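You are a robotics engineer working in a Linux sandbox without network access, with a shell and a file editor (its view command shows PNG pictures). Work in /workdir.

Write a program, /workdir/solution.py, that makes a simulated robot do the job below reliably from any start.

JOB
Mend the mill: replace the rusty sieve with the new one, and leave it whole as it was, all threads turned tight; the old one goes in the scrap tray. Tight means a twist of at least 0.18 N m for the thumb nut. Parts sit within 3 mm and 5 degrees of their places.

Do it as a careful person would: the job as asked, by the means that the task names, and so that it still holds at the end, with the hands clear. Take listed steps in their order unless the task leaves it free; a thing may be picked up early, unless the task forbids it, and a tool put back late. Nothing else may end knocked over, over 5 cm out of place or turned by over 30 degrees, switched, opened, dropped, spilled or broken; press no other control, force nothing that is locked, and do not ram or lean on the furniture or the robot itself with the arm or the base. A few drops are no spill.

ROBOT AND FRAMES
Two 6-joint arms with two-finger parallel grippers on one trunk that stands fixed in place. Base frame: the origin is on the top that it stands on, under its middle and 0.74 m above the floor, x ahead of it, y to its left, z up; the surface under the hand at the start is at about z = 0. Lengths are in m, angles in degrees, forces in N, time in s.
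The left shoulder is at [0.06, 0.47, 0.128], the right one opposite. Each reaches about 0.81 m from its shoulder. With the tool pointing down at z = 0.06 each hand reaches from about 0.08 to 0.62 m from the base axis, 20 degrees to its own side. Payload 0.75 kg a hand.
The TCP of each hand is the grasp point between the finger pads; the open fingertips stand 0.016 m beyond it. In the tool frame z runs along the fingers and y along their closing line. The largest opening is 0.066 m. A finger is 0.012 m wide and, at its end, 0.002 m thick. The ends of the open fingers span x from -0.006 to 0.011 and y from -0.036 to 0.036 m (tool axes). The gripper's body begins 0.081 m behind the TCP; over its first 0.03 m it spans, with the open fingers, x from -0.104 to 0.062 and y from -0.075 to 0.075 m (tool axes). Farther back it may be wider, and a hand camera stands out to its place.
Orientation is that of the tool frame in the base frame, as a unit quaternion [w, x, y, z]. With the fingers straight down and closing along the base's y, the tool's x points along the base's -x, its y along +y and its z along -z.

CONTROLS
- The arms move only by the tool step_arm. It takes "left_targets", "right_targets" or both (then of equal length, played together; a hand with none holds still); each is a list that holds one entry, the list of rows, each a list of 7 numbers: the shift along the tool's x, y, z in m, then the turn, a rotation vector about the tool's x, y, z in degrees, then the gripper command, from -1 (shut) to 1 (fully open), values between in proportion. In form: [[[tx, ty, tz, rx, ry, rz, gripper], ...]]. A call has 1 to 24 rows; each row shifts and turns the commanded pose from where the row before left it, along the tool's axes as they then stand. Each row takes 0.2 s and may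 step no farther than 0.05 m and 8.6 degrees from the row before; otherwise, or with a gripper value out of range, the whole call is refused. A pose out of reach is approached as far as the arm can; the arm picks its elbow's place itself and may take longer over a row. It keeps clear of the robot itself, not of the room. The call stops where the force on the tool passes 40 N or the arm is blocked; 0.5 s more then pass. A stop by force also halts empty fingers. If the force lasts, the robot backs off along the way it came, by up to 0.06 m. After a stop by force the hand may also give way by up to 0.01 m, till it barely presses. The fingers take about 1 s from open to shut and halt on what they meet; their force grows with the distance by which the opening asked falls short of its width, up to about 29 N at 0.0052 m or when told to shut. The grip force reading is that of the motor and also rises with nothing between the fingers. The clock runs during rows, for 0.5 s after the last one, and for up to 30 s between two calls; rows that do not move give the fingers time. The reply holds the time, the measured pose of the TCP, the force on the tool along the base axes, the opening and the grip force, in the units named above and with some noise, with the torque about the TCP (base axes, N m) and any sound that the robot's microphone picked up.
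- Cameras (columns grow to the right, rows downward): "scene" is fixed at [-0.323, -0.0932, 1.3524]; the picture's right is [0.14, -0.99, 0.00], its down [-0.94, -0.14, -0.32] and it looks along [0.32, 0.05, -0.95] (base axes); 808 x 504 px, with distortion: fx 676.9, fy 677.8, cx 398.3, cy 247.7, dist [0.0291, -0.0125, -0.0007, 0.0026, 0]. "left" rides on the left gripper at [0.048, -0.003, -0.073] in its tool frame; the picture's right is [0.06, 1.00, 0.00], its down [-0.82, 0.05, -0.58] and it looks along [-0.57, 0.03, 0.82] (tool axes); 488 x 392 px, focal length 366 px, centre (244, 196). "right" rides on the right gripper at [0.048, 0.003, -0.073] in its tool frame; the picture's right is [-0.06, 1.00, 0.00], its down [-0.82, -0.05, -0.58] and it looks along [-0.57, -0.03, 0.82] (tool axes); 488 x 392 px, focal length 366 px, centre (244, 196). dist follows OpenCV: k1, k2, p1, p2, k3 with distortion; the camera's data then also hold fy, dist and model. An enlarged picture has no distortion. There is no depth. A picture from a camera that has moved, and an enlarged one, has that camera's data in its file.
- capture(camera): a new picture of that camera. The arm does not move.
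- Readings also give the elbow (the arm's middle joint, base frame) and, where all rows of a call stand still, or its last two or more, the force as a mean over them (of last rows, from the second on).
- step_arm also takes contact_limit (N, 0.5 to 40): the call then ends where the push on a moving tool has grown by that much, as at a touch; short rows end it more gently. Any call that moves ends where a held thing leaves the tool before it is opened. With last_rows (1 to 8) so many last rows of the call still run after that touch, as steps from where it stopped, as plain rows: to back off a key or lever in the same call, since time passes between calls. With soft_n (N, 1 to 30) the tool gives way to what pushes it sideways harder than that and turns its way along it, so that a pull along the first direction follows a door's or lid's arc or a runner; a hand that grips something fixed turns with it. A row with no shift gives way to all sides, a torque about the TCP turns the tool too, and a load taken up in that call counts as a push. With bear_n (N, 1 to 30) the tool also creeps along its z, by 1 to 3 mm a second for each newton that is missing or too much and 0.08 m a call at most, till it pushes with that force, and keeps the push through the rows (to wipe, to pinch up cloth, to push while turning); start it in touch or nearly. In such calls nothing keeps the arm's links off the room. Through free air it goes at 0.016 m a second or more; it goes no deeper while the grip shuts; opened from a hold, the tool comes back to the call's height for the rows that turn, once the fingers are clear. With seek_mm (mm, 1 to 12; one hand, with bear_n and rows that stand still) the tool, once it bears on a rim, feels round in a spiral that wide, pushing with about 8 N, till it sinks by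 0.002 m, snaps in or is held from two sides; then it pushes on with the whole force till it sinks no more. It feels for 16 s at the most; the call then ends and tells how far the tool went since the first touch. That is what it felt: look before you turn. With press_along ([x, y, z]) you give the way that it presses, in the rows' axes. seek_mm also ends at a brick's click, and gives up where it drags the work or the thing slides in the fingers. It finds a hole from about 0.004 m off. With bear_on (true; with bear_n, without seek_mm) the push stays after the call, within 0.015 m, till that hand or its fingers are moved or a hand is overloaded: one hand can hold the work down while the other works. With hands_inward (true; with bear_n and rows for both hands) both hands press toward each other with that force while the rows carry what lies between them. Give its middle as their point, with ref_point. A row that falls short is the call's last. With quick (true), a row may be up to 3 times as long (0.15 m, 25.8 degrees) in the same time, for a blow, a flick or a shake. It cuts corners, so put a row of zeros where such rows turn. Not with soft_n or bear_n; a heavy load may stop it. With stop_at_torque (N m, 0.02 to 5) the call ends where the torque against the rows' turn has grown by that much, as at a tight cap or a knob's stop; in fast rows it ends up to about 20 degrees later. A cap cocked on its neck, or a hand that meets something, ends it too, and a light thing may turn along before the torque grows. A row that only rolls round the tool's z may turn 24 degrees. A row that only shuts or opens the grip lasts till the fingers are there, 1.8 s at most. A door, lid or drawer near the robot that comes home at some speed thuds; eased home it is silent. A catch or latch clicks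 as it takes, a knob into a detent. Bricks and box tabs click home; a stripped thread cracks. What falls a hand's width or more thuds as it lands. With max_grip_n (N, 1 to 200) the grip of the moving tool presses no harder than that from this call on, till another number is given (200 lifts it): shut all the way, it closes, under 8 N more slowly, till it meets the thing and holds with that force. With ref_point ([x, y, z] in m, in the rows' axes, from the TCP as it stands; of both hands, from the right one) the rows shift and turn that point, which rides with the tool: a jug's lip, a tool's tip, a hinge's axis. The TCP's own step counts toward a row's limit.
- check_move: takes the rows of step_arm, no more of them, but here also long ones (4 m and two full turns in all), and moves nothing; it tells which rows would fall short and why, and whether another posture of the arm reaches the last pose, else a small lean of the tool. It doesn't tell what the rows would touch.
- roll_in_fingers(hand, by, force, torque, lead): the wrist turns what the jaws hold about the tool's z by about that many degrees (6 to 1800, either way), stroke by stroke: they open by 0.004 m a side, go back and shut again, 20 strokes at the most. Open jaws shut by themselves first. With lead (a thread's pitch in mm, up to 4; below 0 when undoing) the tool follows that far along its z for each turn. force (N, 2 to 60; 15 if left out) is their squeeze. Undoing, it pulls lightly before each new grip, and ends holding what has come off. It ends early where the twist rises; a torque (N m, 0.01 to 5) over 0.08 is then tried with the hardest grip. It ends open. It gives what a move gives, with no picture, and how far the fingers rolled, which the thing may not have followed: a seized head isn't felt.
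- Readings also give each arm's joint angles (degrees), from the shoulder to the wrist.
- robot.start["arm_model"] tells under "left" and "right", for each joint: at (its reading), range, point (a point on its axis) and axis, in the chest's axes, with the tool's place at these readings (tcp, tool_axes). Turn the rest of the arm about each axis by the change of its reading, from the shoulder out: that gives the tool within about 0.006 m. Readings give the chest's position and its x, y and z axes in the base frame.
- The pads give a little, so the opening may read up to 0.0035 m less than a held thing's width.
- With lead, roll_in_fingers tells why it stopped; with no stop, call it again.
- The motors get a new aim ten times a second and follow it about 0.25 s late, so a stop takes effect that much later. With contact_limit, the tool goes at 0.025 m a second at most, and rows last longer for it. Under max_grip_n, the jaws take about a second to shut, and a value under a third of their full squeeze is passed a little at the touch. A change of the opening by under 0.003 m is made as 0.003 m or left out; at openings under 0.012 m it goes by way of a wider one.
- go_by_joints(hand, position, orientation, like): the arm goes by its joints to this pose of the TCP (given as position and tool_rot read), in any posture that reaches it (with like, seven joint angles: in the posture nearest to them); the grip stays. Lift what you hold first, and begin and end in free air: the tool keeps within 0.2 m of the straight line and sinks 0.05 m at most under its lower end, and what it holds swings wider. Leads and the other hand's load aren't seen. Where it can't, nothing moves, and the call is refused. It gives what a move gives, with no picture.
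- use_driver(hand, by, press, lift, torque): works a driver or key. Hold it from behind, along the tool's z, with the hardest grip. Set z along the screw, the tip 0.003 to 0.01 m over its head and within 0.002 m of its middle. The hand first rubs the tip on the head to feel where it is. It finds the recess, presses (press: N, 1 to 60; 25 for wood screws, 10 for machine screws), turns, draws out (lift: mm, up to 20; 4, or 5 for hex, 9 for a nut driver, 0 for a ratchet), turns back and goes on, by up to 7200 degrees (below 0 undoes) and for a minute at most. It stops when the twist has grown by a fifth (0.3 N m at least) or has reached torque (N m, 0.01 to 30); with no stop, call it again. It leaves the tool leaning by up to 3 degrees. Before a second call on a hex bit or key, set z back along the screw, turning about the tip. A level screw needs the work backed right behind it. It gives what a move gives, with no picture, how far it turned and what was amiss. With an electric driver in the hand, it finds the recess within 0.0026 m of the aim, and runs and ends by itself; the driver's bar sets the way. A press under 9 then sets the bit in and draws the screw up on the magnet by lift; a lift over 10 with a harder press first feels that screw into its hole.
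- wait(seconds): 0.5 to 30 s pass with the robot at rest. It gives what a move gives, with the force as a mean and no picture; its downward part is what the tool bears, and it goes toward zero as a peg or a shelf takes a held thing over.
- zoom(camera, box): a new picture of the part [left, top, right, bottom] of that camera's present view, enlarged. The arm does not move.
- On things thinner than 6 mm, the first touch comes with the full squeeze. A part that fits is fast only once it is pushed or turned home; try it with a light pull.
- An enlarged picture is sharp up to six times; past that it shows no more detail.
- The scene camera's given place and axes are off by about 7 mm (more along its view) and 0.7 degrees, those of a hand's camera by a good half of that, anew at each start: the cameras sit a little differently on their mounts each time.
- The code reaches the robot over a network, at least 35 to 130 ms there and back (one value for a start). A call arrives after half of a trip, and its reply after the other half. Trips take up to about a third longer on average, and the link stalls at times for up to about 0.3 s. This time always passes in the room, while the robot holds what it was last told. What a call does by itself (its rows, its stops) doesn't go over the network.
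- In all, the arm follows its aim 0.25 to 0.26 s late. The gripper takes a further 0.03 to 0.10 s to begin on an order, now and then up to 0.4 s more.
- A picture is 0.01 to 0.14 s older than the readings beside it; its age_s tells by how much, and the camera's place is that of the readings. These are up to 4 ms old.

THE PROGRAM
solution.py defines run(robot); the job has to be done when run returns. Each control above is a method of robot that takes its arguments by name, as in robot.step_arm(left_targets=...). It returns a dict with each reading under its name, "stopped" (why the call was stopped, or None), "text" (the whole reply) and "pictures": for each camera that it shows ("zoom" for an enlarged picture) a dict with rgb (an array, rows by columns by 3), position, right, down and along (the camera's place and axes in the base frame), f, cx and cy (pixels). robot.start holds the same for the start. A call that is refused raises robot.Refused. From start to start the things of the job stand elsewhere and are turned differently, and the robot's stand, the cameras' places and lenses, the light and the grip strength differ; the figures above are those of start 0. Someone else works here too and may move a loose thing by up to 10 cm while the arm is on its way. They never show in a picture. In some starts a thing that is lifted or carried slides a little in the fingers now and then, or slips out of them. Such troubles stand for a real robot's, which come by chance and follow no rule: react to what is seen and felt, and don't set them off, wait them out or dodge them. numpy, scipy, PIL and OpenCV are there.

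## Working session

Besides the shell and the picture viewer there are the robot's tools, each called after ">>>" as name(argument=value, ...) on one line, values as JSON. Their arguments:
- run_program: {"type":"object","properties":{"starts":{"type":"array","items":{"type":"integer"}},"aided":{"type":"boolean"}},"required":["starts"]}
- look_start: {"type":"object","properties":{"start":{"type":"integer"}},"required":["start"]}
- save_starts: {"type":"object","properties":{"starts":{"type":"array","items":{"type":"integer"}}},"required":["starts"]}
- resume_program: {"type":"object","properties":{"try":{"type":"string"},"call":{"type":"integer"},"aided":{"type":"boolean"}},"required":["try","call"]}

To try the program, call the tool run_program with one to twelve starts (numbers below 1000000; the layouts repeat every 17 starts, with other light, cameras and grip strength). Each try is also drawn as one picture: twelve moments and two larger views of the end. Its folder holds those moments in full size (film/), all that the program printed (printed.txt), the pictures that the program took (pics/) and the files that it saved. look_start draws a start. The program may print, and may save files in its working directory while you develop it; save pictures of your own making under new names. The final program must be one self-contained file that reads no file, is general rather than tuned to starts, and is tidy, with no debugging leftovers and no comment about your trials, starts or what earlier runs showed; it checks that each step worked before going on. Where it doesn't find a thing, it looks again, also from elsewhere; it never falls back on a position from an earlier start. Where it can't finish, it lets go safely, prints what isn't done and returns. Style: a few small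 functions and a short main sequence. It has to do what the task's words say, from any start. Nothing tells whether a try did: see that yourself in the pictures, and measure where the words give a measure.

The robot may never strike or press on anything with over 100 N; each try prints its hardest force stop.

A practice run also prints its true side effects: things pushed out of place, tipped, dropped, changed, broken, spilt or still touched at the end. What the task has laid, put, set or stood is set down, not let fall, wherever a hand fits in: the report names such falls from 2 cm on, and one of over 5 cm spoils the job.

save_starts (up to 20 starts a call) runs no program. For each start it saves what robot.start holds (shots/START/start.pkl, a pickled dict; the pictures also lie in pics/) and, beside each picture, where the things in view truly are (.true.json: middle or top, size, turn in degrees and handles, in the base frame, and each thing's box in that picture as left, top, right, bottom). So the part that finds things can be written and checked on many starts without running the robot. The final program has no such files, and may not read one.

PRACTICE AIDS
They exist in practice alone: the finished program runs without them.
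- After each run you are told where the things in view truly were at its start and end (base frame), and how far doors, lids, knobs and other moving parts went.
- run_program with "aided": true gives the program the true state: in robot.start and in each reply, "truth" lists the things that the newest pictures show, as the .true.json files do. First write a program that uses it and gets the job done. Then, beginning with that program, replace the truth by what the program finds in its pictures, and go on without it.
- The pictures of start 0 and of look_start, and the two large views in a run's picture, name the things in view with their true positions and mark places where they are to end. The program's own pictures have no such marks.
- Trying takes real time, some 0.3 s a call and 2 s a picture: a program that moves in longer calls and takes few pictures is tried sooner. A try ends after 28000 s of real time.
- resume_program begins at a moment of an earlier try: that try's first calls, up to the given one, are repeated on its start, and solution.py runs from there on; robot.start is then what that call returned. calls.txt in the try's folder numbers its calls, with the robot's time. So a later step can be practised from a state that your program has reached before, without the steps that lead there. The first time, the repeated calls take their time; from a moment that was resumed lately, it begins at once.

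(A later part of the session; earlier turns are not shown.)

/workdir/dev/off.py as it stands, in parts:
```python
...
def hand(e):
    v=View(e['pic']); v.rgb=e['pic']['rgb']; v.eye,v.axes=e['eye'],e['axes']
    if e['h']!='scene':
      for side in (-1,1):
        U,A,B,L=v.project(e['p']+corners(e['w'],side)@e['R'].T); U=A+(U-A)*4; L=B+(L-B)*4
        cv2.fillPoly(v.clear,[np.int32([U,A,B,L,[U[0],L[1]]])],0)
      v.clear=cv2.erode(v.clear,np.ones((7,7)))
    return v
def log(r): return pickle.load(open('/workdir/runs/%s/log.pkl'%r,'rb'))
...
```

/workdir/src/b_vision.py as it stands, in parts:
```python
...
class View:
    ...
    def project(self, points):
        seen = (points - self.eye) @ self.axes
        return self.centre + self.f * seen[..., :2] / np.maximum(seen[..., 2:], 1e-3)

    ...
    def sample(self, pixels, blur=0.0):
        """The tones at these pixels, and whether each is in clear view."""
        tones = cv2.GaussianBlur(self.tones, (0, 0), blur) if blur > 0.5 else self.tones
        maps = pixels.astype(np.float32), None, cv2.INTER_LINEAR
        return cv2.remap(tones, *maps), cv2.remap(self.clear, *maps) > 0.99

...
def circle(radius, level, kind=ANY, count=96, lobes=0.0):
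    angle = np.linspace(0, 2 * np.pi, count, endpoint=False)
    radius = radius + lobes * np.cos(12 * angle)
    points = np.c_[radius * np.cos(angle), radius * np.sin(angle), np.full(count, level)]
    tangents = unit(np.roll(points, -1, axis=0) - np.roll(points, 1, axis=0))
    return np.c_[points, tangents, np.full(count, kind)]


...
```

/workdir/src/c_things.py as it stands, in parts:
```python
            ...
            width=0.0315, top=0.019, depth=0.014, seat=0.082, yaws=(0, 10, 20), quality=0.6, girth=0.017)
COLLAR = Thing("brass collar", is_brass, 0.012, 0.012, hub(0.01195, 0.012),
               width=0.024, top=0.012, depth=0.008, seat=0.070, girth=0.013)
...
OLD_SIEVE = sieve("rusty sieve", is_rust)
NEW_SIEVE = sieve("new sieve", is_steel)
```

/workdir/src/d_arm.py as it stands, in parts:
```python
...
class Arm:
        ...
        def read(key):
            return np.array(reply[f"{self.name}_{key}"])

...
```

```bash
cd /workdir; cat dev/harness.py dev/build.sh dev/off.py dev/show.py dev/sum.py dev/tags.py; ls runs | tail -30
```

```text
# ======== harness
import pickle, traceback, functools, inspect
np.set_printoptions(precision=1, suppress=True, linewidth=250)
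LOG=[]; STATE=dict(t=0,n=0,depth=0,truth=None,tag='')
def fmt(x):
    if isinstance(x,Thing): return x.name
    if isinstance(x,Arm): return x.name
    if isinstance(x,(Bench,View)) or callable(x): return ''
    if isinstance(x,Fit): return 'Fit(%s tilt %.1f q %.2f seen %.2f)'%(x.place*1e3,tilt(x.axes),x.quality,x.seen)
    if isinstance(x,np.ndarray): return str(x*1e3) if x.shape==(3,) else ''
    if isinstance(x,float): return '%.4g'%x
    return str(x)
def say(*a): print('%6.1f #%d'%(STATE['t'],STATE['n']),'. '*STATE['depth']+' '.join(str(x) for x in a if str(x)))
def traced(f,enter=True,extra=None):
    @functools.wraps(f)
    def g(*a,**k):
        head=f.__name__+' '+' '.join(s for s in map(fmt,a) if s); old=STATE['tag']
        if enter: say('>',head); STATE['tag']=head
        STATE['depth']+=1
        try: r=f(*a,**k)
        except Failed as e:
            if not getattr(e,'told',0): e.told=1; say('FAILED',e)
            raise
        finally: STATE['depth']-=1; STATE['tag']=old
        if r is not None or not enter or extra: say('<',head,'=',fmt(r),extra(r,*a) if extra else '')
        return r
    return g
TN={'mill':'food mill bowl','crank':'paddle crank'}
def true_of(r,view,thing,*a):
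    LOG[-1].setdefault('fits',[]).append((thing.name,r and (r.place,r.axes,r.quality)))
    t={t['name']:t for t in STATE['truth'] or []}.get(TN.get(thing.name,thing.name))
    return 'pic %d'%(len(LOG)-1)+(' true %s yaw %s tilt %s'%(np.int32(np.round(np.r_[t['centre'][:2],t['foot_top_z'][0]]*1e3)),t['yaw'],t['tilt']) if t else '')
for _n in 'search locate survey check_mill handle_bearing knob_bearing pick set_down slip_on unscrew tighten get_ready let_go free_spot is_seated take_off scrap_sieve put_on back_off'.split():
    if _n in globals(): globals()[_n]=traced(globals()[_n])
meet_nut=traced(meet_nut,False)
STEPS=[(n,globals().get(f.__name__,f),*r) for n,f,*r in STEPS]
check_hold=(lambda f:lambda arm:(lambda old,r:say('hold',old*1e3,'->',arm.held_place*1e3,'w',arm.width,'tilt',turn_of(arm.axes@arm.held_axes@turn(-bearing((arm.axes@arm.held_axes)[:,0])*UP))) or r)(arm.held_place,f(arm)))(check_hold)
_fit=fit_thing
def fit_thing(*a,**k): return _fit(*a,**k) if inspect.stack(0)[1].function=='find_in' else traced(_fit,False,true_of)(*a,**k)
find_in=traced(find_in,False,true_of)
Arm.find_camera=traced(Arm.find_camera,False,lambda r,a:fmt(a.camera-a.camera_given))
H=[]
_creep=Arm.creep
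def creep(s,goal,*a,**k):
    r=_creep(s,goal,*a,**k); H.append('%.1f,%.1f,%.1f|%.0f,%.0f'%(*((s.place-goal)*1e3),(s.read_place[2]-s.aim_place[2])*1e3,s.push)); return r
Arm.creep=creep
def hist(*a):
    s=' '.join(H); H.clear(); return s
Arm.sink=traced(Arm.sink,False,hist); Arm.rise=traced(Arm.rise,False,hist)
Arm.roll=traced(Arm.roll,False,lambda r,a,*x:'twist %.2f push %.0f w %.4f'%(a.twist,a.push,a.width))
_look=Arm.look
def look(s,*a,**k):
    v=_look(s,*a,**k); LOG[-1].update(h=s.name,eye=v.eye,axes=v.axes,p=s.place,R=s.axes,w=float(s.width),surveyed=s.surveyed); return v
Arm.look=look
class Spy:
    def __init__(s,robot): s.r=robot; s.start=robot.start; s.Refused=robot.Refused
    def __getattr__(s,n):
        def call(**k):
            r=getattr(s.r,n)(**k); STATE['n']+=1; STATE['t']=r.get('time_s',STATE['t'])
            for p in (r.get('pictures') or {}).values():
                STATE['truth']=r.get('truth'); v=View(p); LOG.append(dict(tag=STATE['tag'],h='scene',pic=p,eye=v.eye,axes=v.axes,truth=r.get('truth'),n=STATE['n']))
            if n not in ('capture','zoom'):
                x=[l[:170] for l in r['text'].split('\n') if not l.lstrip().startswith(('left','right','chest','time_s','stops so')) and 'joints allow' not in l]
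                if x: say('NOTE',x)
            return r
        return call
_run=run
def run(robot):
    try: _run(Spy(robot)); say('END')
    except Exception: say('CRASH',traceback.format_exc()[-700:])
    finally: pickle.dump(LOG,open('log.pkl','wb')); print(' '*3000)
cd /workdir; cat src/[a-e]_*.py > solution.py; [ "$1" = final ] || cat dev/harness.py >> solution.py; python3 -c "import solution" && rm -rf __pycache__; date
import pickle,json,glob,cv2,numpy as np
np.set_printoptions(precision=2,suppress=True,linewidth=220)
for f in sorted(glob.glob('/workdir/src/[a-c]_*.py')): exec(open(f).read())
def scene(s):
    d=pickle.load(open('/workdir/shots/%d/start.pkl'%s,'rb'))['pictures']['scene']
    K=np.array([[d['f'],0,d['cx']],[0,d['fy'],d['cy']],[0,0,1]]); d=dict(d); d['rgb']=cv2.undistort(d['rgb'],K,np.array(d['dist'],float))
    t=json.load(open(glob.glob('/workdir/shots/%d/pics/*scene.true.json'%s)[0]))
    t=[v for v in t.values() if isinstance(v,list)][0]
    v=View(d); v.rgb=d['rgb']; return v,{x['name']:x for x in t}
def corners(width,side): return np.array([[0.0121,0.0104,-0.004],[0.0087,0,0.016],[-0.0018,0,0.016],[-0.0089,0.0019,-0.004]])*[1,side,1]+[0,side*width/2,0]
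def hand(e):
    v=View(e['pic']); v.rgb=e['pic']['rgb']; v.eye,v.axes=e['eye'],e['axes']
    if e['h']!='scene':
      for side in (-1,1):
        U,A,B,L=v.project(e['p']+corners(e['w'],side)@e['R'].T); U=A+(U-A)*4; L=B+(L-B)*4
        cv2.fillPoly(v.clear,[np.int32([U,A,B,L,[U[0],L[1]]])],0)
      v.clear=cv2.erode(v.clear,np.ones((7,7)))
    return v
def log(r): return pickle.load(open('/workdir/runs/%s/log.pkl'%r,'rb'))
def draw(view,O,p,R,k=1,im=None,col=(0,255,0)):
    if im is None: im=cv2.resize(view.rgb[:,:,::-1],None,fx=k,fy=k,interpolation=cv2.INTER_CUBIC)
    for u in view.project(p+O[:,:3]@R.T):
        u=np.round((u+.5)*k-.5).astype(int)
        if 0<=u[0]<im.shape[1] and 0<=u[1]<im.shape[0]: cv2.circle(im,tuple(map(int,u)),1 if k>1 else 0,col,-1)
    return im
def grid(ims,cols,name='/workdir/dev/m.png'):
    ims=list(ims)
    while len(ims)%cols: ims.append(0*ims[0])
    cv2.imwrite(name,np.vstack([np.hstack(ims[i:i+cols]) for i in range(0,len(ims),cols)]))
# usage: show.py cols scale run:idx ...   (draws logged fits)
import sys
exec(open('/workdir/dev/off.py').read())
TH={t.name:t for t in (MILL,TRAY,NUT,COLLAR,CRANK,OLD_SIEVE,NEW_SIEVE)}
cols,k=int(sys.argv[1]),float(sys.argv[2]); ims=[]; C={}
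for a in sys.argv[3:]:
    r,ii=a.split(':'); r=r.replace('_','_start'); L=C.setdefault(r,None) or log(r); C[r]=L
    for i in map(int,ii.split(',')):
        e=L[i]; v=hand(e); kk=k*488/v.rgb.shape[1]
        im=cv2.resize(v.rgb[:,:,::-1],None,fx=kk,fy=kk,interpolation=cv2.INTER_CUBIC if kk>1 else cv2.INTER_AREA); txt=''
        for n,f in e.get('fits',[]):
            if f and n in TH and TH[n].outline is not None: draw(v,TH[n].outline[::2],f[0],f[1],kk,im)
            txt+=' %s'%(f and round(f[2],2))
        cv2.putText(im,'%s:%d %s%s'%(r[9:],i,e['tag'][:24],txt),(3,14),0,0.5,(0,255,0),1)
        o=np.zeros((int(392*k),int(488*k),3),np.uint8); h,w=min(o.shape[0],im.shape[0]),min(o.shape[1],im.shape[1]); o[:h,:w]=im[:h,:w]; ims.append(o)
grid(ims,cols)
import sys,glob,re,itertools
for d in sorted(glob.glob('runs/%s_start*'%sys.argv[1]),key=lambda d:int(d.split('start')[1])):
    L=open(d+'/printed.txt').read().split('\n')
    M=[l[:70] for l in L if re.match('Mishap|Cannot|Not done|The mill',l) or 'CRASH' in l]
    print(d[5:],'; '.join('%s%s'%(k.replace('Mishap: ',''),' x%d'%n if n>1 else '') for k,n in ((k,len(list(g))) for k,g in itertools.groupby(M))))
import sys,pickle,cv2,numpy as np
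# usage: tags.py run cols scale idx/tag...
L=pickle.load(open('runs/%s/log.pkl'%sys.argv[1],'rb'))
if len(sys.argv)==2:
    print(' | '.join('%d %s'%(i,e['tag']) for i,e in enumerate(L))); sys.exit()
cols=int(sys.argv[2]); k=float(sys.argv[3]); ims=[]
for a in sys.argv[4:]:
    idx=[int(a)] if a.lstrip('-').isdigit() else range(*map(int,a.split(':'))) if ':' in a else [i for i,e in enumerate(L) if a in e['tag']]
    for i in idx:
        im=cv2.resize(L[i]['pic']['rgb'][:,:,::-1],(int(488*k),int(392*k)),interpolation=cv2.INTER_AREA if k<1 else cv2.INTER_CUBIC); cv2.putText(im,'%d %s'%(i,L[i]['tag']),(3,14),0,0.5,(0,255,0),1); ims.append(im)
while len(ims)%cols: ims.append(0*ims[0])
cv2.imwrite('dev/m.png',np.vstack([np.hstack(ims[i:i+cols]) for i in range(0,len(ims),cols)]))
016_start8
017_start0
017_start1
017_start14
017_start2
017_start8
018_start0
018_start1
018_start10
018_start11
018_start12
018_start14
018_start15
018_start2
018_start5
018_start6
018_start8
018_start9
019_start17
019_start18
019_start19
019_start20
019_start21
019_start22
019_start23
019_start24
019_start25
019_start30
019_start31
019_start33
```

```bash
cd /workdir; for s in 17 18 19 21 22 24 25 31 33; do echo "== $s"; grep -n 'roll' runs/019_start$s/printed.txt | tail -12 | awk '{printf "%s ", $0; print ""}' | sed -E 's/.*roll (left|right) ([-0-9.]+) =(.*) twist ([-0-9.]+) push ([-0-9]+).*/\2:\4(\5)\3/' | tr '\n' ' '; echo; done; ls runs/019_start17; tail -c 5000 runs/019_start17/printed.txt | grep -v '^ *$' | tail -20
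```

```text
== 17
-174.3:0.05(-1) None 175.6:0.11(13) None -174.2:-0.02(-2) None 175.6:0.06(11) None -174.7:-0.04(-0) None 175.7:0.02(6) None -174.8:0.00(-2) None 175.6:0.04(15) None -174.9:-0.02(0) None 175.5:-0.30(0) stopped in row 6 (left hand): the torque grew by the amount asked; the commanded pose is now the measured one 4:0.42(19) None -60.43:0.01(1) None 
== 18
-173:0.00(-2) None 173.2:0.06(8) None -172.4:0.03(-3) None 172.6:0.07(7) None -171.7:0.02(-4) None 173.5:0.09(12) None -173.7:0.04(-1) None 173.3:0.10(11) None -172.9:0.00(-0) None 173.5:-0.40(1) stopped in row 7 (right hand): the torque grew by the amount asked; the commanded pose is now the measured one 4:0.49(13) None -59.93:-0.01(0) None 
== 19
173.9:-0.02(12) None -173.7:0.03(-1) None 173.8:0.01(7) None -174:0.00(-0) None 173.4:0.01(9) None -173.5:0.01(-4) None 173.7:0.00(10) None -173.5:0.01(-3) None 173.4:-0.07(-2) stopped in row 8 (left hand): the torque grew by the amount asked; the commanded pose is now the measured one 4:0.27(19) None 4:0.40(18) None -83.3:0.03(-0) None 
== 21
176.4:0.08(5) None -175.1:0.02(-2) None 175.6:0.05(10) None -175:-0.01(-0) None 176.1:0.05(7) None -175.8:-0.05(2) None 176.3:0.00(10) None -176:-0.02(0) None 176.4:-0.33(1) stopped in row 6 (left hand): the torque grew by the amount asked; the commanded pose is now the measured one 4:0.33(19) None 4:0.45(19) None -55.58:-0.04(1) None 
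== 22
-170.5:0.04(-1) None 170.9:0.11(11) None -170.3:-0.01(1) None 170.8:0.06(8) None -170:-0.04(-1) None 170.9:0.03(9) None -170:-0.04(-2) None 170.7:0.11(6) None -169.8:-0.04(-2) None 170.9:-0.15(5) stopped in row 13 (left hand): the torque grew by the amount asked; the commanded pose is now the measured one 4:0.41(16) None -139.4:0.04(1) None 
== 24
-168.7:0.05(-2) None 169.8:0.09(12) None -169.1:0.02(-3) None 169.7:0.07(0) None -168.4:0.00(-3) None 169.1:-0.20(0) stopped in row 14 (left hand): the torque grew by the amount asked; the commanded pose is now the measured one 4:0.27(12) None 4:0.33(9) None 4:0.29(14) None 4:0.38(14) None 4:0.46(13) None -163.2:-0.05(1) None 
== 25
-170.7:0.02(-1) None 171.2:0.09(10) None -170:0.00(-5) None 170.9:0.10(3) None -169.3:-0.03(1) None 170.1:0.07(6) None -168.8:-0.01(-1) None 169.9:0.07(8) None -169.2:-0.02(-3) None 171.1:-0.07(0) stopped in row 7 (right hand): the torque grew by the amount asked; the commanded pose is now the measured one 4:0.45(14) None -69.69:0.02(-3) None 
== 31
176.8:0.06(8) None -175.7:-0.01(-4) None 176.3:-0.02(10) None -175.7:0.04(-3) None 176.3:0.09(9) None -175.6:0.07(-4) None 176.5:0.02(16) None -176.5:0.07(-3) None 176.4:-0.48(0) stopped in row 4 (right hand): the torque grew by the amount asked; the commanded pose is now the measured one 4:0.35(22) None 4:0.49(17) None -33.96:-0.01(-1) None 
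== 33
-173.3:-0.02(-1) None 173.4:0.07(11) None -173:-0.05(-5) None 173.6:0.06(9) None -173:0.01(1) None 173.3:0.03(5) None -172.5:-0.01(0) None 173:0.12(14) None -172.1:-0.02(-5) None 173.6:-0.21(3) stopped in row 7 (right hand): the torque grew by the amount asked; the commanded pose is now the measured one 4:0.48(18) None -68.43:0.00(2) None 
calls.txt
film
film.png
log.pkl
pics
printed.txt
solution.py
 764.4 #639 . . < fit_thing thumb nut [209.2  68.4  84.1] = Fit([210.5  67.5  83.4] tilt 0.2 q 0.92 seen 1.00) pic 104 true [205  69  83] yaw -108.0 tilt 0
 764.4 #639 . < meet_nut left 85.28 0.0843 = 0.08355
 770.2 #642 . < roll left 175.7 = None twist 0.02 push 6 w 0.0286
 774.3 #645 . < roll left -174.8 = None twist 0.00 push -2 w 0.0458
 774.3 #646 . . < fit_thing thumb nut [210.4  67.4  83.4] = Fit([210.5  67.3  82.7] tilt 0.1 q 0.88 seen 1.00) pic 105 true [205  69  83] yaw 71.0 tilt 0
 774.3 #646 . < meet_nut left 85.28 0.08355 = 0.08286
 780.0 #649 . < roll left 175.6 = None twist 0.04 push 15 w 0.0286
 784.1 #652 . < roll left -174.9 = None twist -0.02 push 0 w 0.0458
 784.1 #653 . . < fit_thing thumb nut [210.5  67.2  82.7] = Fit([210.6  67.5  81.9] tilt 0.2 q 0.90 seen 1.00) pic 106 true [205  69  82] yaw -110.0 tilt 0
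 784.1 #653 . < meet_nut left 85.28 0.08286 = 0.08202
 788.5 #656 . . NOTE ['stopped in row 6 (left hand): the torque grew by the amount asked; the commanded pose is now the measured one']
 788.5 #656 . < roll left 175.5 = stopped in row 6 (left hand): the torque grew by the amount asked; the commanded pose is now the measured one twist -0.30 push 0 w 0.0290
 790.1 #658 . < roll left 4 = None twist 0.42 push 19 w 0.0290
 793.3 #661 . < roll left -60.43 = None twist 0.01 push 1 w 0.0459
 797.0 #664 . < rise left 0.025 = None -0.3,-0.7,0.5|6,-2 -0.3,0.7,-19.2|-13,-8 -0.2,0.7,-6.4|-10,-8 0.3,-0.8,0.9|-10,-8
 797.0 #664 . > is_seated left thumb nut
 797.0 #665 . . < fit_thing thumb nut [210.5  67.4  81.9] = Fit([210.7  67.3  81.4] tilt 0.1 q 0.93 seen 1.00) pic 107 true [205  69  82] yaw -176.0 tilt 0
 797.0 #665 . < is_seated left thumb nut = True
The mill is mended.
 801.9 #667 END
```

```bash
cd /workdir; grep -v roll runs/019_start23/printed.txt | grep -n -B25 -A25 -m1 FAILED | cut -c1-220
```

```text
160- 402.7 #386 . . < find_in rusty sieve 0 = Fit([ 210.8 -195.7   13.3] tilt 0.7 q 0.92 seen 1.00) pic 61 true [ 215 -194    4] yaw -122.0 tilt 0
161- 404.9 #388 . . < find_in rusty sieve -0.001304 = None pic 62 true [ 215 -194    4] yaw -122.0 tilt 0
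162- 407.1 #390 . . < find_in rusty sieve 0 = Fit([ 211.3 -196.2   11. ] tilt 0.8 q 0.95 seen 1.00) pic 63 true [ 215 -194    4] yaw -122.0 tilt 0
163- 409.2 #392 . . < find_in rusty sieve -0.001304 = None pic 64 true [ 215 -194    4] yaw -122.0 tilt 0
164- 411.4 #394 . . < find_in rusty sieve 0 = Fit([ 211.2 -195.9   11.7] tilt 0.7 q 0.93 seen 1.00) pic 65 true [ 215 -194    4] yaw -122.0 tilt 0
165- 413.5 #396 . . < find_in rusty sieve -0.001304 = None pic 66 true [ 215 -194    4] yaw -122.0 tilt 0
166- 415.6 #398 . . < find_in rusty sieve 0 = Fit([ 210.9 -196.    12.2] tilt 0.7 q 0.93 seen 0.86) pic 67 true [ 215 -194    4] yaw -122.0 tilt 0
167- 417.7 #400 . . < find_in rusty sieve -0.001304 = None pic 68 true [ 215 -194    4] yaw -122.0 tilt 0
168- 424.5 #405 . . < find_in rusty sieve 0 = None pic 69 true [ 215 -194    4] yaw -122.0 tilt 0
169- 426.0 #407 . . < find_in rusty sieve 0 = Fit([ 207.4 -195.8   -0.1] tilt 0.1 q 0.70 seen 0.34) pic 70 true [ 215 -194    4] yaw -122.0 tilt 0
170- 431.8 #411 . . < find_in rusty sieve -0.001304 = Fit([ 223.9 -195.5    4.3] tilt 0.3 q 0.91 seen 1.00) pic 71 true [ 215 -194    4] yaw -122.0 tilt 0
171- 434.0 #414 . . < find_in rusty sieve -0.001304 = None pic 72 true [ 215 -194    4] yaw -122.0 tilt 0
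172- 439.6 #418 . . < find_in rusty sieve 0 = None pic 73 true [ 215 -194    4] yaw -122.0 tilt 0
173- 441.1 #420 . . < find_in rusty sieve 0 = None pic 74 true [ 215 -194    4] yaw -122.0 tilt 0
174- 442.5 #422 . . < find_in rusty sieve 0 = None pic 75 true [ 215 -194    4] yaw -122.0 tilt 0
175- 444.0 #424 . . < find_in rusty sieve 0 = None pic 76 true [ 215 -194    4] yaw -122.0 tilt 0
176- 445.5 #426 . . < find_in rusty sieve 0 = None pic 77 true [ 215 -194    4] yaw -122.0 tilt 0
177- 452.3 #430 . . < find_in rusty sieve 0 = Fit([ 223.8 -193.9    4.6] tilt 0.2 q 0.94 seen 0.53) pic 78 true [ 215 -194    4] yaw -122.0 tilt 0
178- 454.4 #432 . . < find_in rusty sieve -0.001304 = None pic 79 true [ 215 -194    4] yaw -122.0 tilt 0
179- 456.2 #434 . . < find_in rusty sieve 0 = None pic 80 true [ 215 -194    4] yaw -122.0 tilt 0
180- 457.7 #436 . . < find_in rusty sieve 0 = None pic 81 true [ 215 -194    4] yaw -122.0 tilt 0
181- 459.3 #438 . . < find_in rusty sieve 0 = None pic 82 true [ 215 -194    4] yaw -122.0 tilt 0
182- 460.8 #440 . . < find_in rusty sieve 0 = None pic 83 true [ 215 -194    4] yaw -122.0 tilt 0
183- 462.2 #442 . . < find_in rusty sieve 0 = None pic 84 true [ 215 -194    4] yaw -122.0 tilt 0
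184- 463.5 #444 . . < find_in rusty sieve 0 = None pic 85 true [ 215 -194    4] yaw -122.0 tilt 0
185: 463.5 #444 . . FAILED the rusty sieve was not found
186-Mishap: the rusty sieve was not found.
187- 463.5 #444 > back_off 
188- 466.3 #445 > scrap_sieve 
189- 466.3 #445 . > locate right scrap tray
190- 468.5 #447 . . < find_in scrap tray -0.001304 = None pic 86 true [ 213 -194    0] yaw -97.0 tilt 0
191- 470.7 #449 . . < find_in scrap tray 0 = Fit([ 212. -197.    0.] tilt 0.0 q 1.00 seen 1.00) pic 87 true [ 213 -194    0] yaw -97.0 tilt 0
192- 472.8 #451 . . < find_in scrap tray -0.001304 = None pic 88 true [ 213 -194    0] yaw -97.0 tilt 0
193- 474.9 #453 . . < find_in scrap tray 0 = Fit([ 211.8 -197.     0. ] tilt 0.0 q 1.00 seen 1.00) pic 89 true [ 213 -194    0] yaw -97.0 tilt 0
194- 477.4 #455 . . < find_in scrap tray -0.001304 = None pic 90 true [ 213 -194    0] yaw -97.0 tilt 0
195- 479.8 #457 . . < find_in scrap tray 0 = Fit([ 212.  -196.9    0. ] tilt 0.0 q 1.00 seen 1.00) pic 91 true [ 213 -194    0] yaw -97.0 tilt 0
196- 481.9 #459 . . < find_in scrap tray -0.001304 = None pic 92 true [ 213 -194    0] yaw -97.0 tilt 0
197- 484.0 #461 . . < find_in scrap tray 0 = None pic 93 true [ 213 -194    0] yaw -97.0 tilt 0
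198- 487.8 #464 . . < find_in scrap tray 0 = None pic 94 true [ 213 -194    0] yaw -97.0 tilt 0
199- 489.3 #466 . . < find_in scrap tray 0 = None pic 95 true [ 213 -194    0] yaw -97.0 tilt 0
200- 490.8 #468 . . < find_in scrap tray 0 = None pic 96 true [ 213 -194    0] yaw -97.0 tilt 0
201- 492.3 #470 . . < find_in scrap tray 0 = None pic 97 true [ 213 -194    0] yaw -97.0 tilt 0
202- 493.7 #472 . . < find_in scrap tray 0 = None pic 98 true [ 213 -194    0] yaw -97.0 tilt 0
203- 495.2 #474 . . < find_in scrap tray 0 = None pic 99 true [ 213 -194    0] yaw -97.0 tilt 0
204- 496.7 #476 . . < find_in scrap tray 0 = None pic 100 true [ 213 -194    0] yaw -97.0 tilt 0
205- 503.4 #480 . . < find_in scrap tray 0 = None pic 101 true [ 213 -194    0] yaw -97.0 tilt 0
206- 504.9 #482 . . < find_in scrap tray 0 = None pic 102 true [ 213 -194    0] yaw -97.0 tilt 0
207- 506.4 #484 . . < find_in scrap tray 0 = None pic 103 true [ 213 -194    0] yaw -97.0 tilt 0
208- 507.8 #486 . . < find_in scrap tray 0 = None pic 104 true [ 213 -194    0] yaw -97.0 tilt 0
209- 509.3 #488 . . < find_in scrap tray 0 = None pic 105 true [ 213 -194    0] yaw -97.0 tilt 0
210- 510.7 #490 . . < find_in scrap tray 0 = None pic 106
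```

```bash
cd /workdir; grep -v roll runs/019_start23/printed.txt | sed -n 135,160p | cut -c1-200; python3 dev/show.py 3 1 019_23:59,60,62,71,72,86
```

```text
 329.1 #318 . > set_down left [345.  435.   -1.1]
 335.8 #323 . . < fit_thing crank [349.8 435.1  52.1] = Fit([349.  435.3  51.8] tilt 0.3 q 0.85 seen 0.75) pic 55 true [358 427  51] yaw -46.0 tilt 1
 335.8 #323 . . hold [ 2.5 -0.  38.2] -> [ 3.4  0.1 38.5] w 0.0312 tilt [0.1 0.3 0. ]
 344.2 #332 . . < sink left [348.4 434.6  37.3] = None 1.4,-0.6,39.9|6,6 0.5,-0.6,28.1|6,6 0.8,0.1,16.4|5,6 0.1,0.2,8.0|5,7 -0.3,0.6,4.2|5,6 -0.3,0.3,2.0|5,6 0.2,0.1,0.7|6,9 0.6,-0.0,0.4|7,14 0.7,0.2,
 344.2 #332 . . > let_go left crank
 349.4 #337 . . . < rise left 0.025 = None -1.6,0.4,-16.5|-5,-11 0.1,0.3,-5.0|-6,-10 -0.3,-0.1,1.2|-6,-10
 349.4 #337 > scrap_sieve 
 349.4 #337 . > locate right scrap tray
 354.3 #341 . . < find_in scrap tray -0.001304 = Fit([ 222.4 -196.    -1.3] tilt 0.0 q 1.00 seen 1.00) pic 56 true [ 213 -194    0] yaw -97.0 tilt 0
 354.3 #341 . < locate right scrap tray = [ 222.4 -196.    -1.3]
 354.3 #341 . > pick right rusty sieve
 354.3 #341 . . > locate right mill
 356.5 #343 . . . < find_in mill -0.001304 = Fit([194.3  38.5  -1. ] tilt 0.2 q 0.93 seen 0.96) pic 57 true [198  86   0] yaw -107.0 tilt 0
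 356.5 #343 . . < locate right mill = [194.5  38.7  -1. ]
 361.7 #348 . . < fit_thing rusty sieve [194.5  38.7  35. ] = Fit([193.2  37.9  35.1] tilt 0.5 q 0.80 seen 0.61) pic 58 true [184  39  36] yaw -107.0 tilt 0
 367.5 #354 . . < sink right [193.9  40.3  61.1] = None 0.7,-0.3,27.9|15,6 0.7,-0.6,17.3|14,2 0.4,1.2,10.5|16,5 0.3,0.6,4.3|13,5 0.1,0.1,2.4|14,6 -0.1,-0.4,0.6|15,6
 377.4 #362 . . < rise right 0.06662 = None -0.6,-0.7,-62.9|-7,-6 -0.8,-0.8,-52.6|-12,-7 -0.3,-0.0,-41.1|-14,-10 -0.1,0.5,-28.7|-14,-11 -0.0,-0.1,-17.0|-14,-10 0.2,0.8,-4.4|-15,-9 0.3,-0.3,1.0|-14,-9
 377.4 #362 . > set_down right [ 222.4 -196.     2.7]
 382.3 #366 . . < fit_thing rusty sieve [ 224.2 -190.1   54.9] = Fit([ 224.1 -190.3   54.4] tilt 1.0 q 0.88 seen 0.48) pic 59 true [ 215 -190   54] yaw -122.0 tilt 1
 382.3 #366 . . hold [ 5.5  0.  24.8] -> [ 5.8  0.  25.3] w 0.0201 tilt [ 0.8  0.6 -0. ]
 390.7 #375 . . < sink right [ 223.6 -193.8   28.5] = None -0.6,1.6,39.8|6,5 -0.4,1.6,27.8|6,5 -0.3,-0.5,15.6|6,7 -0.0,0.5,8.8|7,5 0.5,0.9,4.1|7,5 -0.4,-0.4,1.7|7,5 -0.3,-0.5,-0.1|6,8 -0.4,-0.4,-0.3|8
 390.7 #375 . . > let_go right rusty sieve
 395.9 #380 . . . < rise right 0.025 = None -0.9,-0.4,-15.6|-6,-10 -0.6,0.6,-3.2|-6,-10 -0.6,0.3,0.3|-7,-10
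 395.9 #380 . > locate right rusty sieve
 400.4 #384 . . < find_in rusty sieve -0.001304 = None pic 60 true [ 215 -194    4] yaw -122.0 tilt 0
 402.7 #386 . . < find_in rusty sieve 0 = Fit([ 210.8 -195.7   13.3] tilt 0.7 q 0.92 seen 1.00) pic 61 true [ 215 -194    4] yaw -122.0 tilt 0
```

View /workdir/dev/m.png

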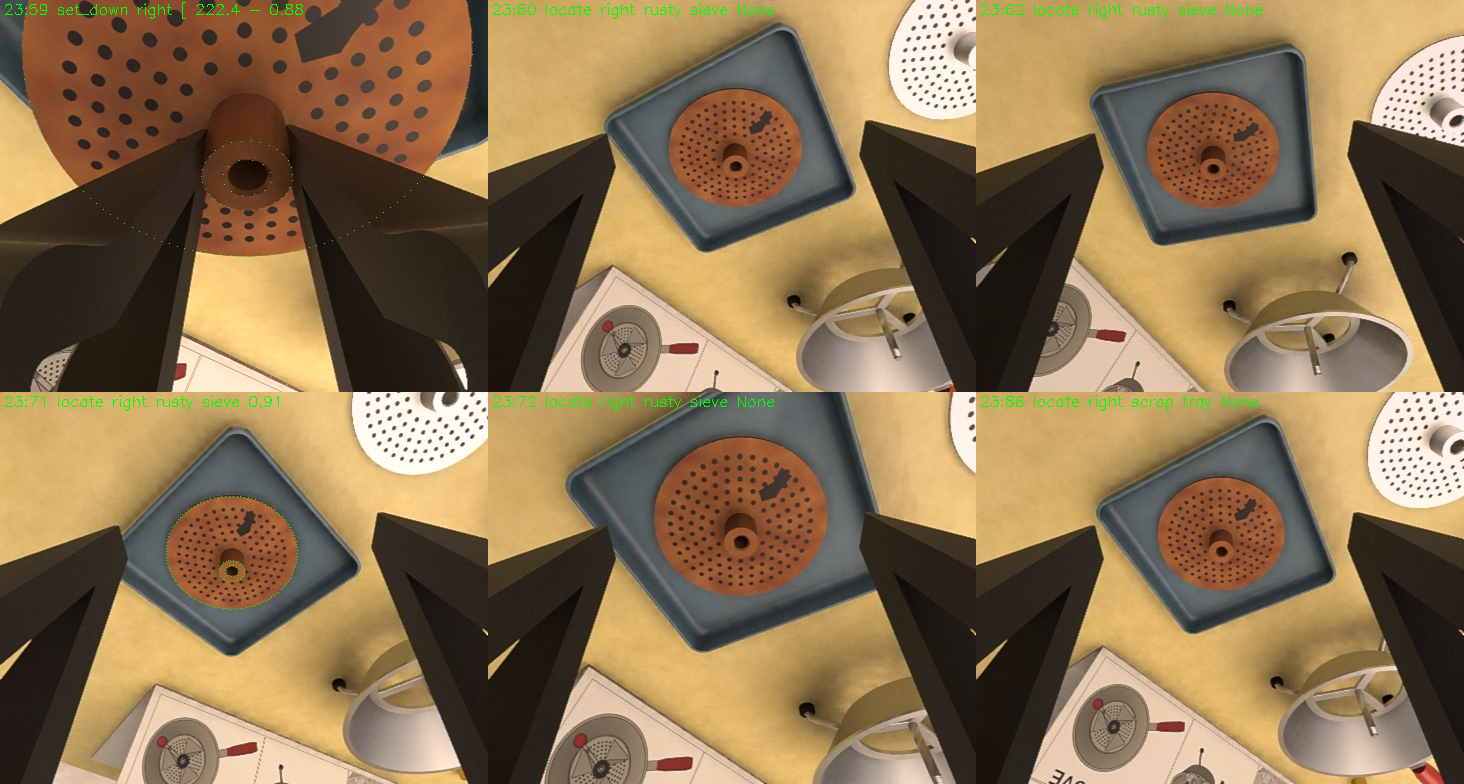

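```bash
cd /workdir; cat > dev/cast.py <<'E'
exec(open('/workdir/dev/off.py').read())
import sys
def tones_at(v,pts):
    t,c=v.sample(v.project(pts)[None]); t=t[0][c[0]]
    return np.median(t,axis=0) if len(t)>5 else None
rows=[]
for d in sorted(glob.glob('runs/01[89]_start*')):
    L=log(d[5:]); S={}
    for e in L:
        v=hand(e); h=e['h']
        g,y,r=cv2.split(v.tones); m=(y>0.15)&(y<0.8)&(r>-0.15)&(r<0.3)&(g>70)&(v.clear>0)
        if m.mean()>0.3: S.setdefault((h,'table'),[]).append(np.median(v.tones[m],axis=0))
        for n,f in e.get('fits',[]):
            if not f or f[2]<0.7: continue
            p,R=f[0],f[1]
            if n=='scrap tray': pts=circle(0.067,0.004)[:,:3]
            elif 'sieve' in n: pts=circle(0.053,0.004)[:,:3]
            elif n=='brass collar': pts=circle(0.009,0.012)[:,:3]
            elif n=='crank': pts=circle(0.011,0.032)[:,:3]
            elif n=='thumb nut': pts=circle(0.011,0.019)[:,:3]
            else: continue
            t=tones_at(v,p+pts@R.T)
            if t is not None: S.setdefault((h,n),[]).append(t)
    for h in ('scene','left','right'):
        if (h,'table') not in S: continue
        T=np.median(S[h,'table'],axis=0); s='%-10s %-5s T %3.0f %.2f %.2f'%(d[5:].replace('start',''),h,*T)
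        for n in ('scrap tray','rusty sieve','new sieve','brass collar','crank','thumb nut'):
            if (h,n) in S:
                t=np.median(S[h,n],axis=0); s+=' |%.2f %5.2f %5.2f'%(t[0]/T[0],t[1]-T[1],t[2]-T[2]); rows.append((n,t,T))
            else: s+=' |'+' '*16
        print(s)
for n in ('scrap tray','rusty sieve','new sieve','brass collar','crank','thumb nut'):
    a=np.array([t for k,t,T in rows if k==n]); b=np.array([np.r_[t[0]/T[0],t[1:]-T[1:]] for k,t,T in rows if k==n])
    print(n,'abs',a.mean(0),a.std(0),'rel',b.mean(0),b.std(0))
E
python3 dev/cast.py
```

```text
018_0      scene T 218 0.38 0.08 |0.65 -0.48 -0.27 |                 |1.21 -0.35 -0.08 |                 |                 |                
018_0      left  T 154 0.39 0.06 |                 |                 |                 |0.51  0.30  0.11 |                 |0.32 -0.43 -0.09
018_0      right T 162 0.38 0.09 |                 |                 |                 |                 |                 |                
018_1      scene T 148 0.42 0.10 |0.62 -0.47 -0.26 |                 |1.47 -0.35 -0.08 |                 |                 |                
018_1      left  T 169 0.36 0.08 |0.66 -0.41 -0.21 |0.56  0.05  0.32 |1.36 -0.33 -0.08 |                 |                 |                
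018_1      right T 178 0.36 0.10 |                 |                 |                 |0.81  0.37  0.11 |1.01 -0.31 -0.07 |0.40 -0.35 -0.08
018_10     scene T 165 0.46 0.14 |0.65 -0.46 -0.27 |                 |1.44 -0.36 -0.08 |                 |0.65 -0.27 -0.04 |                
018_10     left  T 146 0.42 0.10 |                 |                 |                 |0.64  0.32  0.11 |0.81 -0.38 -0.08 |0.36 -0.42 -0.08
018_10     right T 154 0.42 0.10 |0.68 -0.46 -0.25 |0.59  0.01  0.32 |0.94 -0.36 -0.07 |                 |                 |                
018_11     scene T 177 0.40 0.12 |0.65 -0.46 -0.26 |                 |1.45 -0.35 -0.10 |                 |                 |                
018_11     left  T 180 0.40 0.10 |                 |                 |                 |0.57  0.37  0.12 |                 |0.33 -0.40 -0.08
018_11     right T 197 0.42 0.13 |                 |                 |                 |                 |                 |                
018_12     scene T 176 0.36 0.07 |0.60 -0.46 -0.29 |                 |1.08 -0.30 -0.07 |                 |0.63 -0.19 -0.03 |                
018_12     left  T 160 0.36 0.05 |                 |                 |                 |0.50  0.34  0.13 |0.72 -0.35 -0.06 |0.33 -0.42 -0.09
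018_12     right T 178 0.38 0.06 |0.63 -0.47 -0.28 |0.56  0.01  0.31 |0.89 -0.34 -0.07 |                 |                 |                
018_14     scene T 159 0.41 0.10 |0.64 -0.47 -0.27 |                 |1.51 -0.36 -0.08 |                 |                 |                
018_14     left  T 169 0.40 0.06 |                 |                 |                 |                 |                 |                
018_14     right T 176 0.41 0.07 |                 |                 |                 |0.48  0.32  0.12 |                 |0.28 -0.41 -0.08
018_15     scene T 176 0.41 0.10 |0.62 -0.48 -0.31 |                 |                 |                 |                 |                
018_15     left  T 177 0.42 0.08 |                 |                 |                 |0.51  0.31  0.11 |                 |0.36 -0.41 -0.08
018_15     right T 176 0.38 0.07 |                 |                 |                 |                 |                 |                
018_2      scene T 186 0.35 0.04 |0.65 -0.46 -0.27 |                 |1.39 -0.33 -0.07 |0.53 -0.05  0.23 |                 |                
018_2      left  T 178 0.37 0.09 |                 |                 |                 |0.73  0.35  0.12 |                 |0.35 -0.41 -0.08
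018_2      right T 179 0.38 0.06 |                 |                 |                 |                 |                 |                
018_5      scene T 169 0.42 0.10 |0.64 -0.47 -0.27 |                 |1.35 -0.35 -0.08 |                 |                 |                
018_5      left  T 162 0.40 0.09 |                 |                 |                 |0.56  0.31  0.10 |                 |0.36 -0.41 -0.08
018_5      right T 178 0.42 0.12 |                 |                 |                 |                 |                 |                
018_6      scene T 186 0.41 0.10 |0.65 -0.46 -0.26 |                 |1.40 -0.38 -0.08 |                 |                 |                
018_6      left  T 195 0.42 0.10 |                 |                 |                 |0.55  0.35  0.12 |                 |0.34 -0.40 -0.08
018_6      right T 167 0.41 0.08 |                 |                 |                 |                 |                 |                
018_8      scene T 158 0.41 0.07 |0.64 -0.47 -0.27 |                 |1.43 -0.35 -0.07 |                 |                 |                
018_8      left  T 183 0.39 0.08 |                 |                 |                 |                 |                 |                
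018_8      right T 158 0.40 0.06 |                 |                 |                 |0.51  0.30  0.11 |                 |0.31 -0.42 -0.08
018_9      scene T 187 0.42 0.10 |0.60 -0.48 -0.30 |                 |0.74 -0.33 -0.06 |                 |                 |                
018_9      left  T 187 0.42 0.11 |                 |                 |                 |0.57  0.34  0.11 |0.62 -0.35 -0.06 |0.33 -0.42 -0.09
018_9      right T 179 0.40 0.10 |0.61 -0.47 -0.28 |0.61  0.01  0.31 |0.78 -0.34 -0.07 |                 |                 |                
019_17     scene T 182 0.40 0.08 |0.62 -0.48 -0.31 |                 |0.85 -0.39 -0.10 |                 |                 |                
019_17     left  T 177 0.38 0.07 |                 |                 |                 |0.54  0.33  0.12 |0.84 -0.35 -0.07 |0.31 -0.41 -0.09
019_17     right T 181 0.38 0.06 |0.63 -0.46 -0.29 |0.63  0.02  0.32 |1.15 -0.35 -0.07 |                 |                 |                
019_18     scene T 172 0.40 0.09 |0.64 -0.47 -0.26 |                 |1.53 -0.37 -0.09 |0.99  0.24  0.01 |                 |                
019_18     left  T 171 0.28 0.00 |0.70 -0.40 -0.21 |0.57  0.05  0.32 |1.35 -0.33 -0.08 |                 |                 |                
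019_18     right T 175 0.38 0.06 |                 |                 |                 |0.88  0.35  0.10 |0.99 -0.34 -0.08 |0.37 -0.38 -0.08
019_19     scene T 150 0.41 0.13 |0.65 -0.48 -0.27 |                 |1.41 -0.36 -0.07 |                 |                 |                
019_19     left  T 173 0.36 0.04 |                 |                 |                 |0.52  0.32  0.12 |0.75 -0.36 -0.08 |0.32 -0.42 -0.09
019_19     right T 159 0.39 0.11 |0.62 -0.47 -0.28 |0.62 -0.00  0.32 |0.99 -0.35 -0.07 |                 |                 |                
019_20     scene T 161 0.40 0.09 |0.68 -0.47 -0.26 |                 |1.59 -0.38 -0.08 |                 |                 |                
019_20     left  T 203 0.41 0.09 |                 |                 |                 |0.50  0.33  0.12 |0.94 -0.38 -0.09 |0.31 -0.42 -0.08
019_20     right T 161 0.43 0.08 |                 |                 |                 |                 |                 |                
019_21     scene T 183 0.38 0.04 |0.64 -0.47 -0.28 |                 |1.30 -0.36 -0.07 |                 |0.70 -0.21 -0.02 |                
019_21     left  T 183 0.40 0.07 |                 |                 |                 |0.53  0.33  0.13 |0.79 -0.35 -0.07 |0.32 -0.41 -0.08
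019_21     right T 168 0.39 0.06 |0.77 -0.45 -0.22 |0.63  0.01  0.32 |1.03 -0.35 -0.07 |                 |                 |                
019_22     scene T 186 0.39 0.07 |0.66 -0.47 -0.28 |                 |1.36 -0.36 -0.07 |                 |                 |                
019_22     left  T 179 0.40 0.08 |                 |                 |                 |0.55  0.33  0.12 |0.85 -0.36 -0.08 |0.33 -0.40 -0.08
019_22     right T 178 0.39 0.07 |0.67 -0.46 -0.26 |0.58  0.02  0.33 |0.97 -0.34 -0.07 |                 |                 |                
019_23     scene T 172 0.42 0.12 |0.63 -0.47 -0.25 |0.62 -0.08  0.28 |1.51 -0.39 -0.10 |                 |                 |                
019_23     left  T 188 0.40 0.11 |                 |0.68 -0.08  0.27 |                 |0.53  0.35  0.12 |0.74 -0.37 -0.08 |0.33 -0.40 -0.08
019_23     right T 176 0.45 0.18 |0.66 -0.45 -0.23 |0.65  0.02  0.32 |                 |                 |                 |                
019_24     scene T 159 0.40 0.08 |0.65 -0.48 -0.27 |                 |1.49 -0.37 -0.09 |                 |                 |                
019_24     left  T 163 0.46 0.13 |                 |                 |                 |0.68  0.33  0.12 |0.74 -0.36 -0.08 |0.34 -0.41 -0.08
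019_24     right T 166 0.41 0.09 |0.61 -0.47 -0.28 |0.65 -0.00  0.32 |1.07 -0.35 -0.07 |                 |                 |                
019_25     scene T 160 0.43 0.11 |0.64 -0.48 -0.27 |                 |1.40 -0.38 -0.09 |                 |                 |                
019_25     left  T 178 0.45 0.14 |                 |                 |                 |                 |                 |                
019_25     right T 175 0.46 0.14 |0.63 -0.47 -0.28 |0.64  0.01  0.33 |1.03 -0.35 -0.07 |0.62  0.34  0.13 |0.67 -0.36 -0.08 |0.33 -0.40 -0.07
019_30     scene T 176 0.45 0.12 |0.59 -0.49 -0.30 |                 |0.74 -0.34 -0.06 |                 |                 |                
019_30     left  T 162 0.45 0.11 |                 |                 |                 |0.51  0.34  0.13 |0.70 -0.35 -0.06 |0.34 -0.42 -0.09
019_30     right T 157 0.42 0.10 |0.56 -0.47 -0.29 |0.62  0.01  0.32 |1.36 -0.35 -0.08 |                 |                 |                
019_31     scene T 164 0.44 0.13 |0.64 -0.47 -0.26 |                 |1.53 -0.39 -0.10 |                 |                 |                
019_31     left  T 181 0.43 0.10 |                 |                 |                 |                 |                 |                
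019_31     right T 173 0.40 0.10 |0.61 -0.47 -0.28 |0.58  0.01  0.33 |1.01 -0.35 -0.07 |0.49  0.34  0.13 |0.64 -0.35 -0.07 |0.32 -0.39 -0.08
019_33     scene T 184 0.41 0.08 |0.63 -0.46 -0.28 |                 |1.28 -0.35 -0.07 |                 |                 |                
019_33     left  T 209 0.38 0.06 |                 |                 |                 |                 |                 |                
019_33     right T 172 0.40 0.06 |0.67 -0.45 -0.26 |0.60  0.02  0.32 |0.78 -0.34 -0.07 |0.50  0.35  0.13 |0.67 -0.34 -0.07 |0.33 -0.38 -0.08
scrap tray abs [110.31  -0.06  -0.18] [9.99 0.03 0.04] rel [ 0.64 -0.47 -0.27] [0.03 0.02 0.02]
rusty sieve abs [104.91   0.4    0.41] [8.56 0.04 0.04] rel [0.61 0.01 0.32] [0.03 0.03 0.01]
new sieve abs [208.83   0.05   0.01] [42.77  0.03  0.03] rel [ 1.22 -0.35 -0.08] [0.26 0.02 0.01]
brass collar abs [102.49   0.72   0.2 ] [22.75  0.09  0.04] rel [0.59 0.32 0.12] [0.13 0.08 0.03]
crank abs [133.33   0.07   0.02] [24.59  0.05  0.03] rel [ 0.76 -0.33 -0.07] [0.12 0.05 0.02]
thumb nut abs [57.99 -0.    0.  ] [5.56 0.03 0.03] rel [ 0.33 -0.41 -0.08] [0.02 0.02 0.  ]
```

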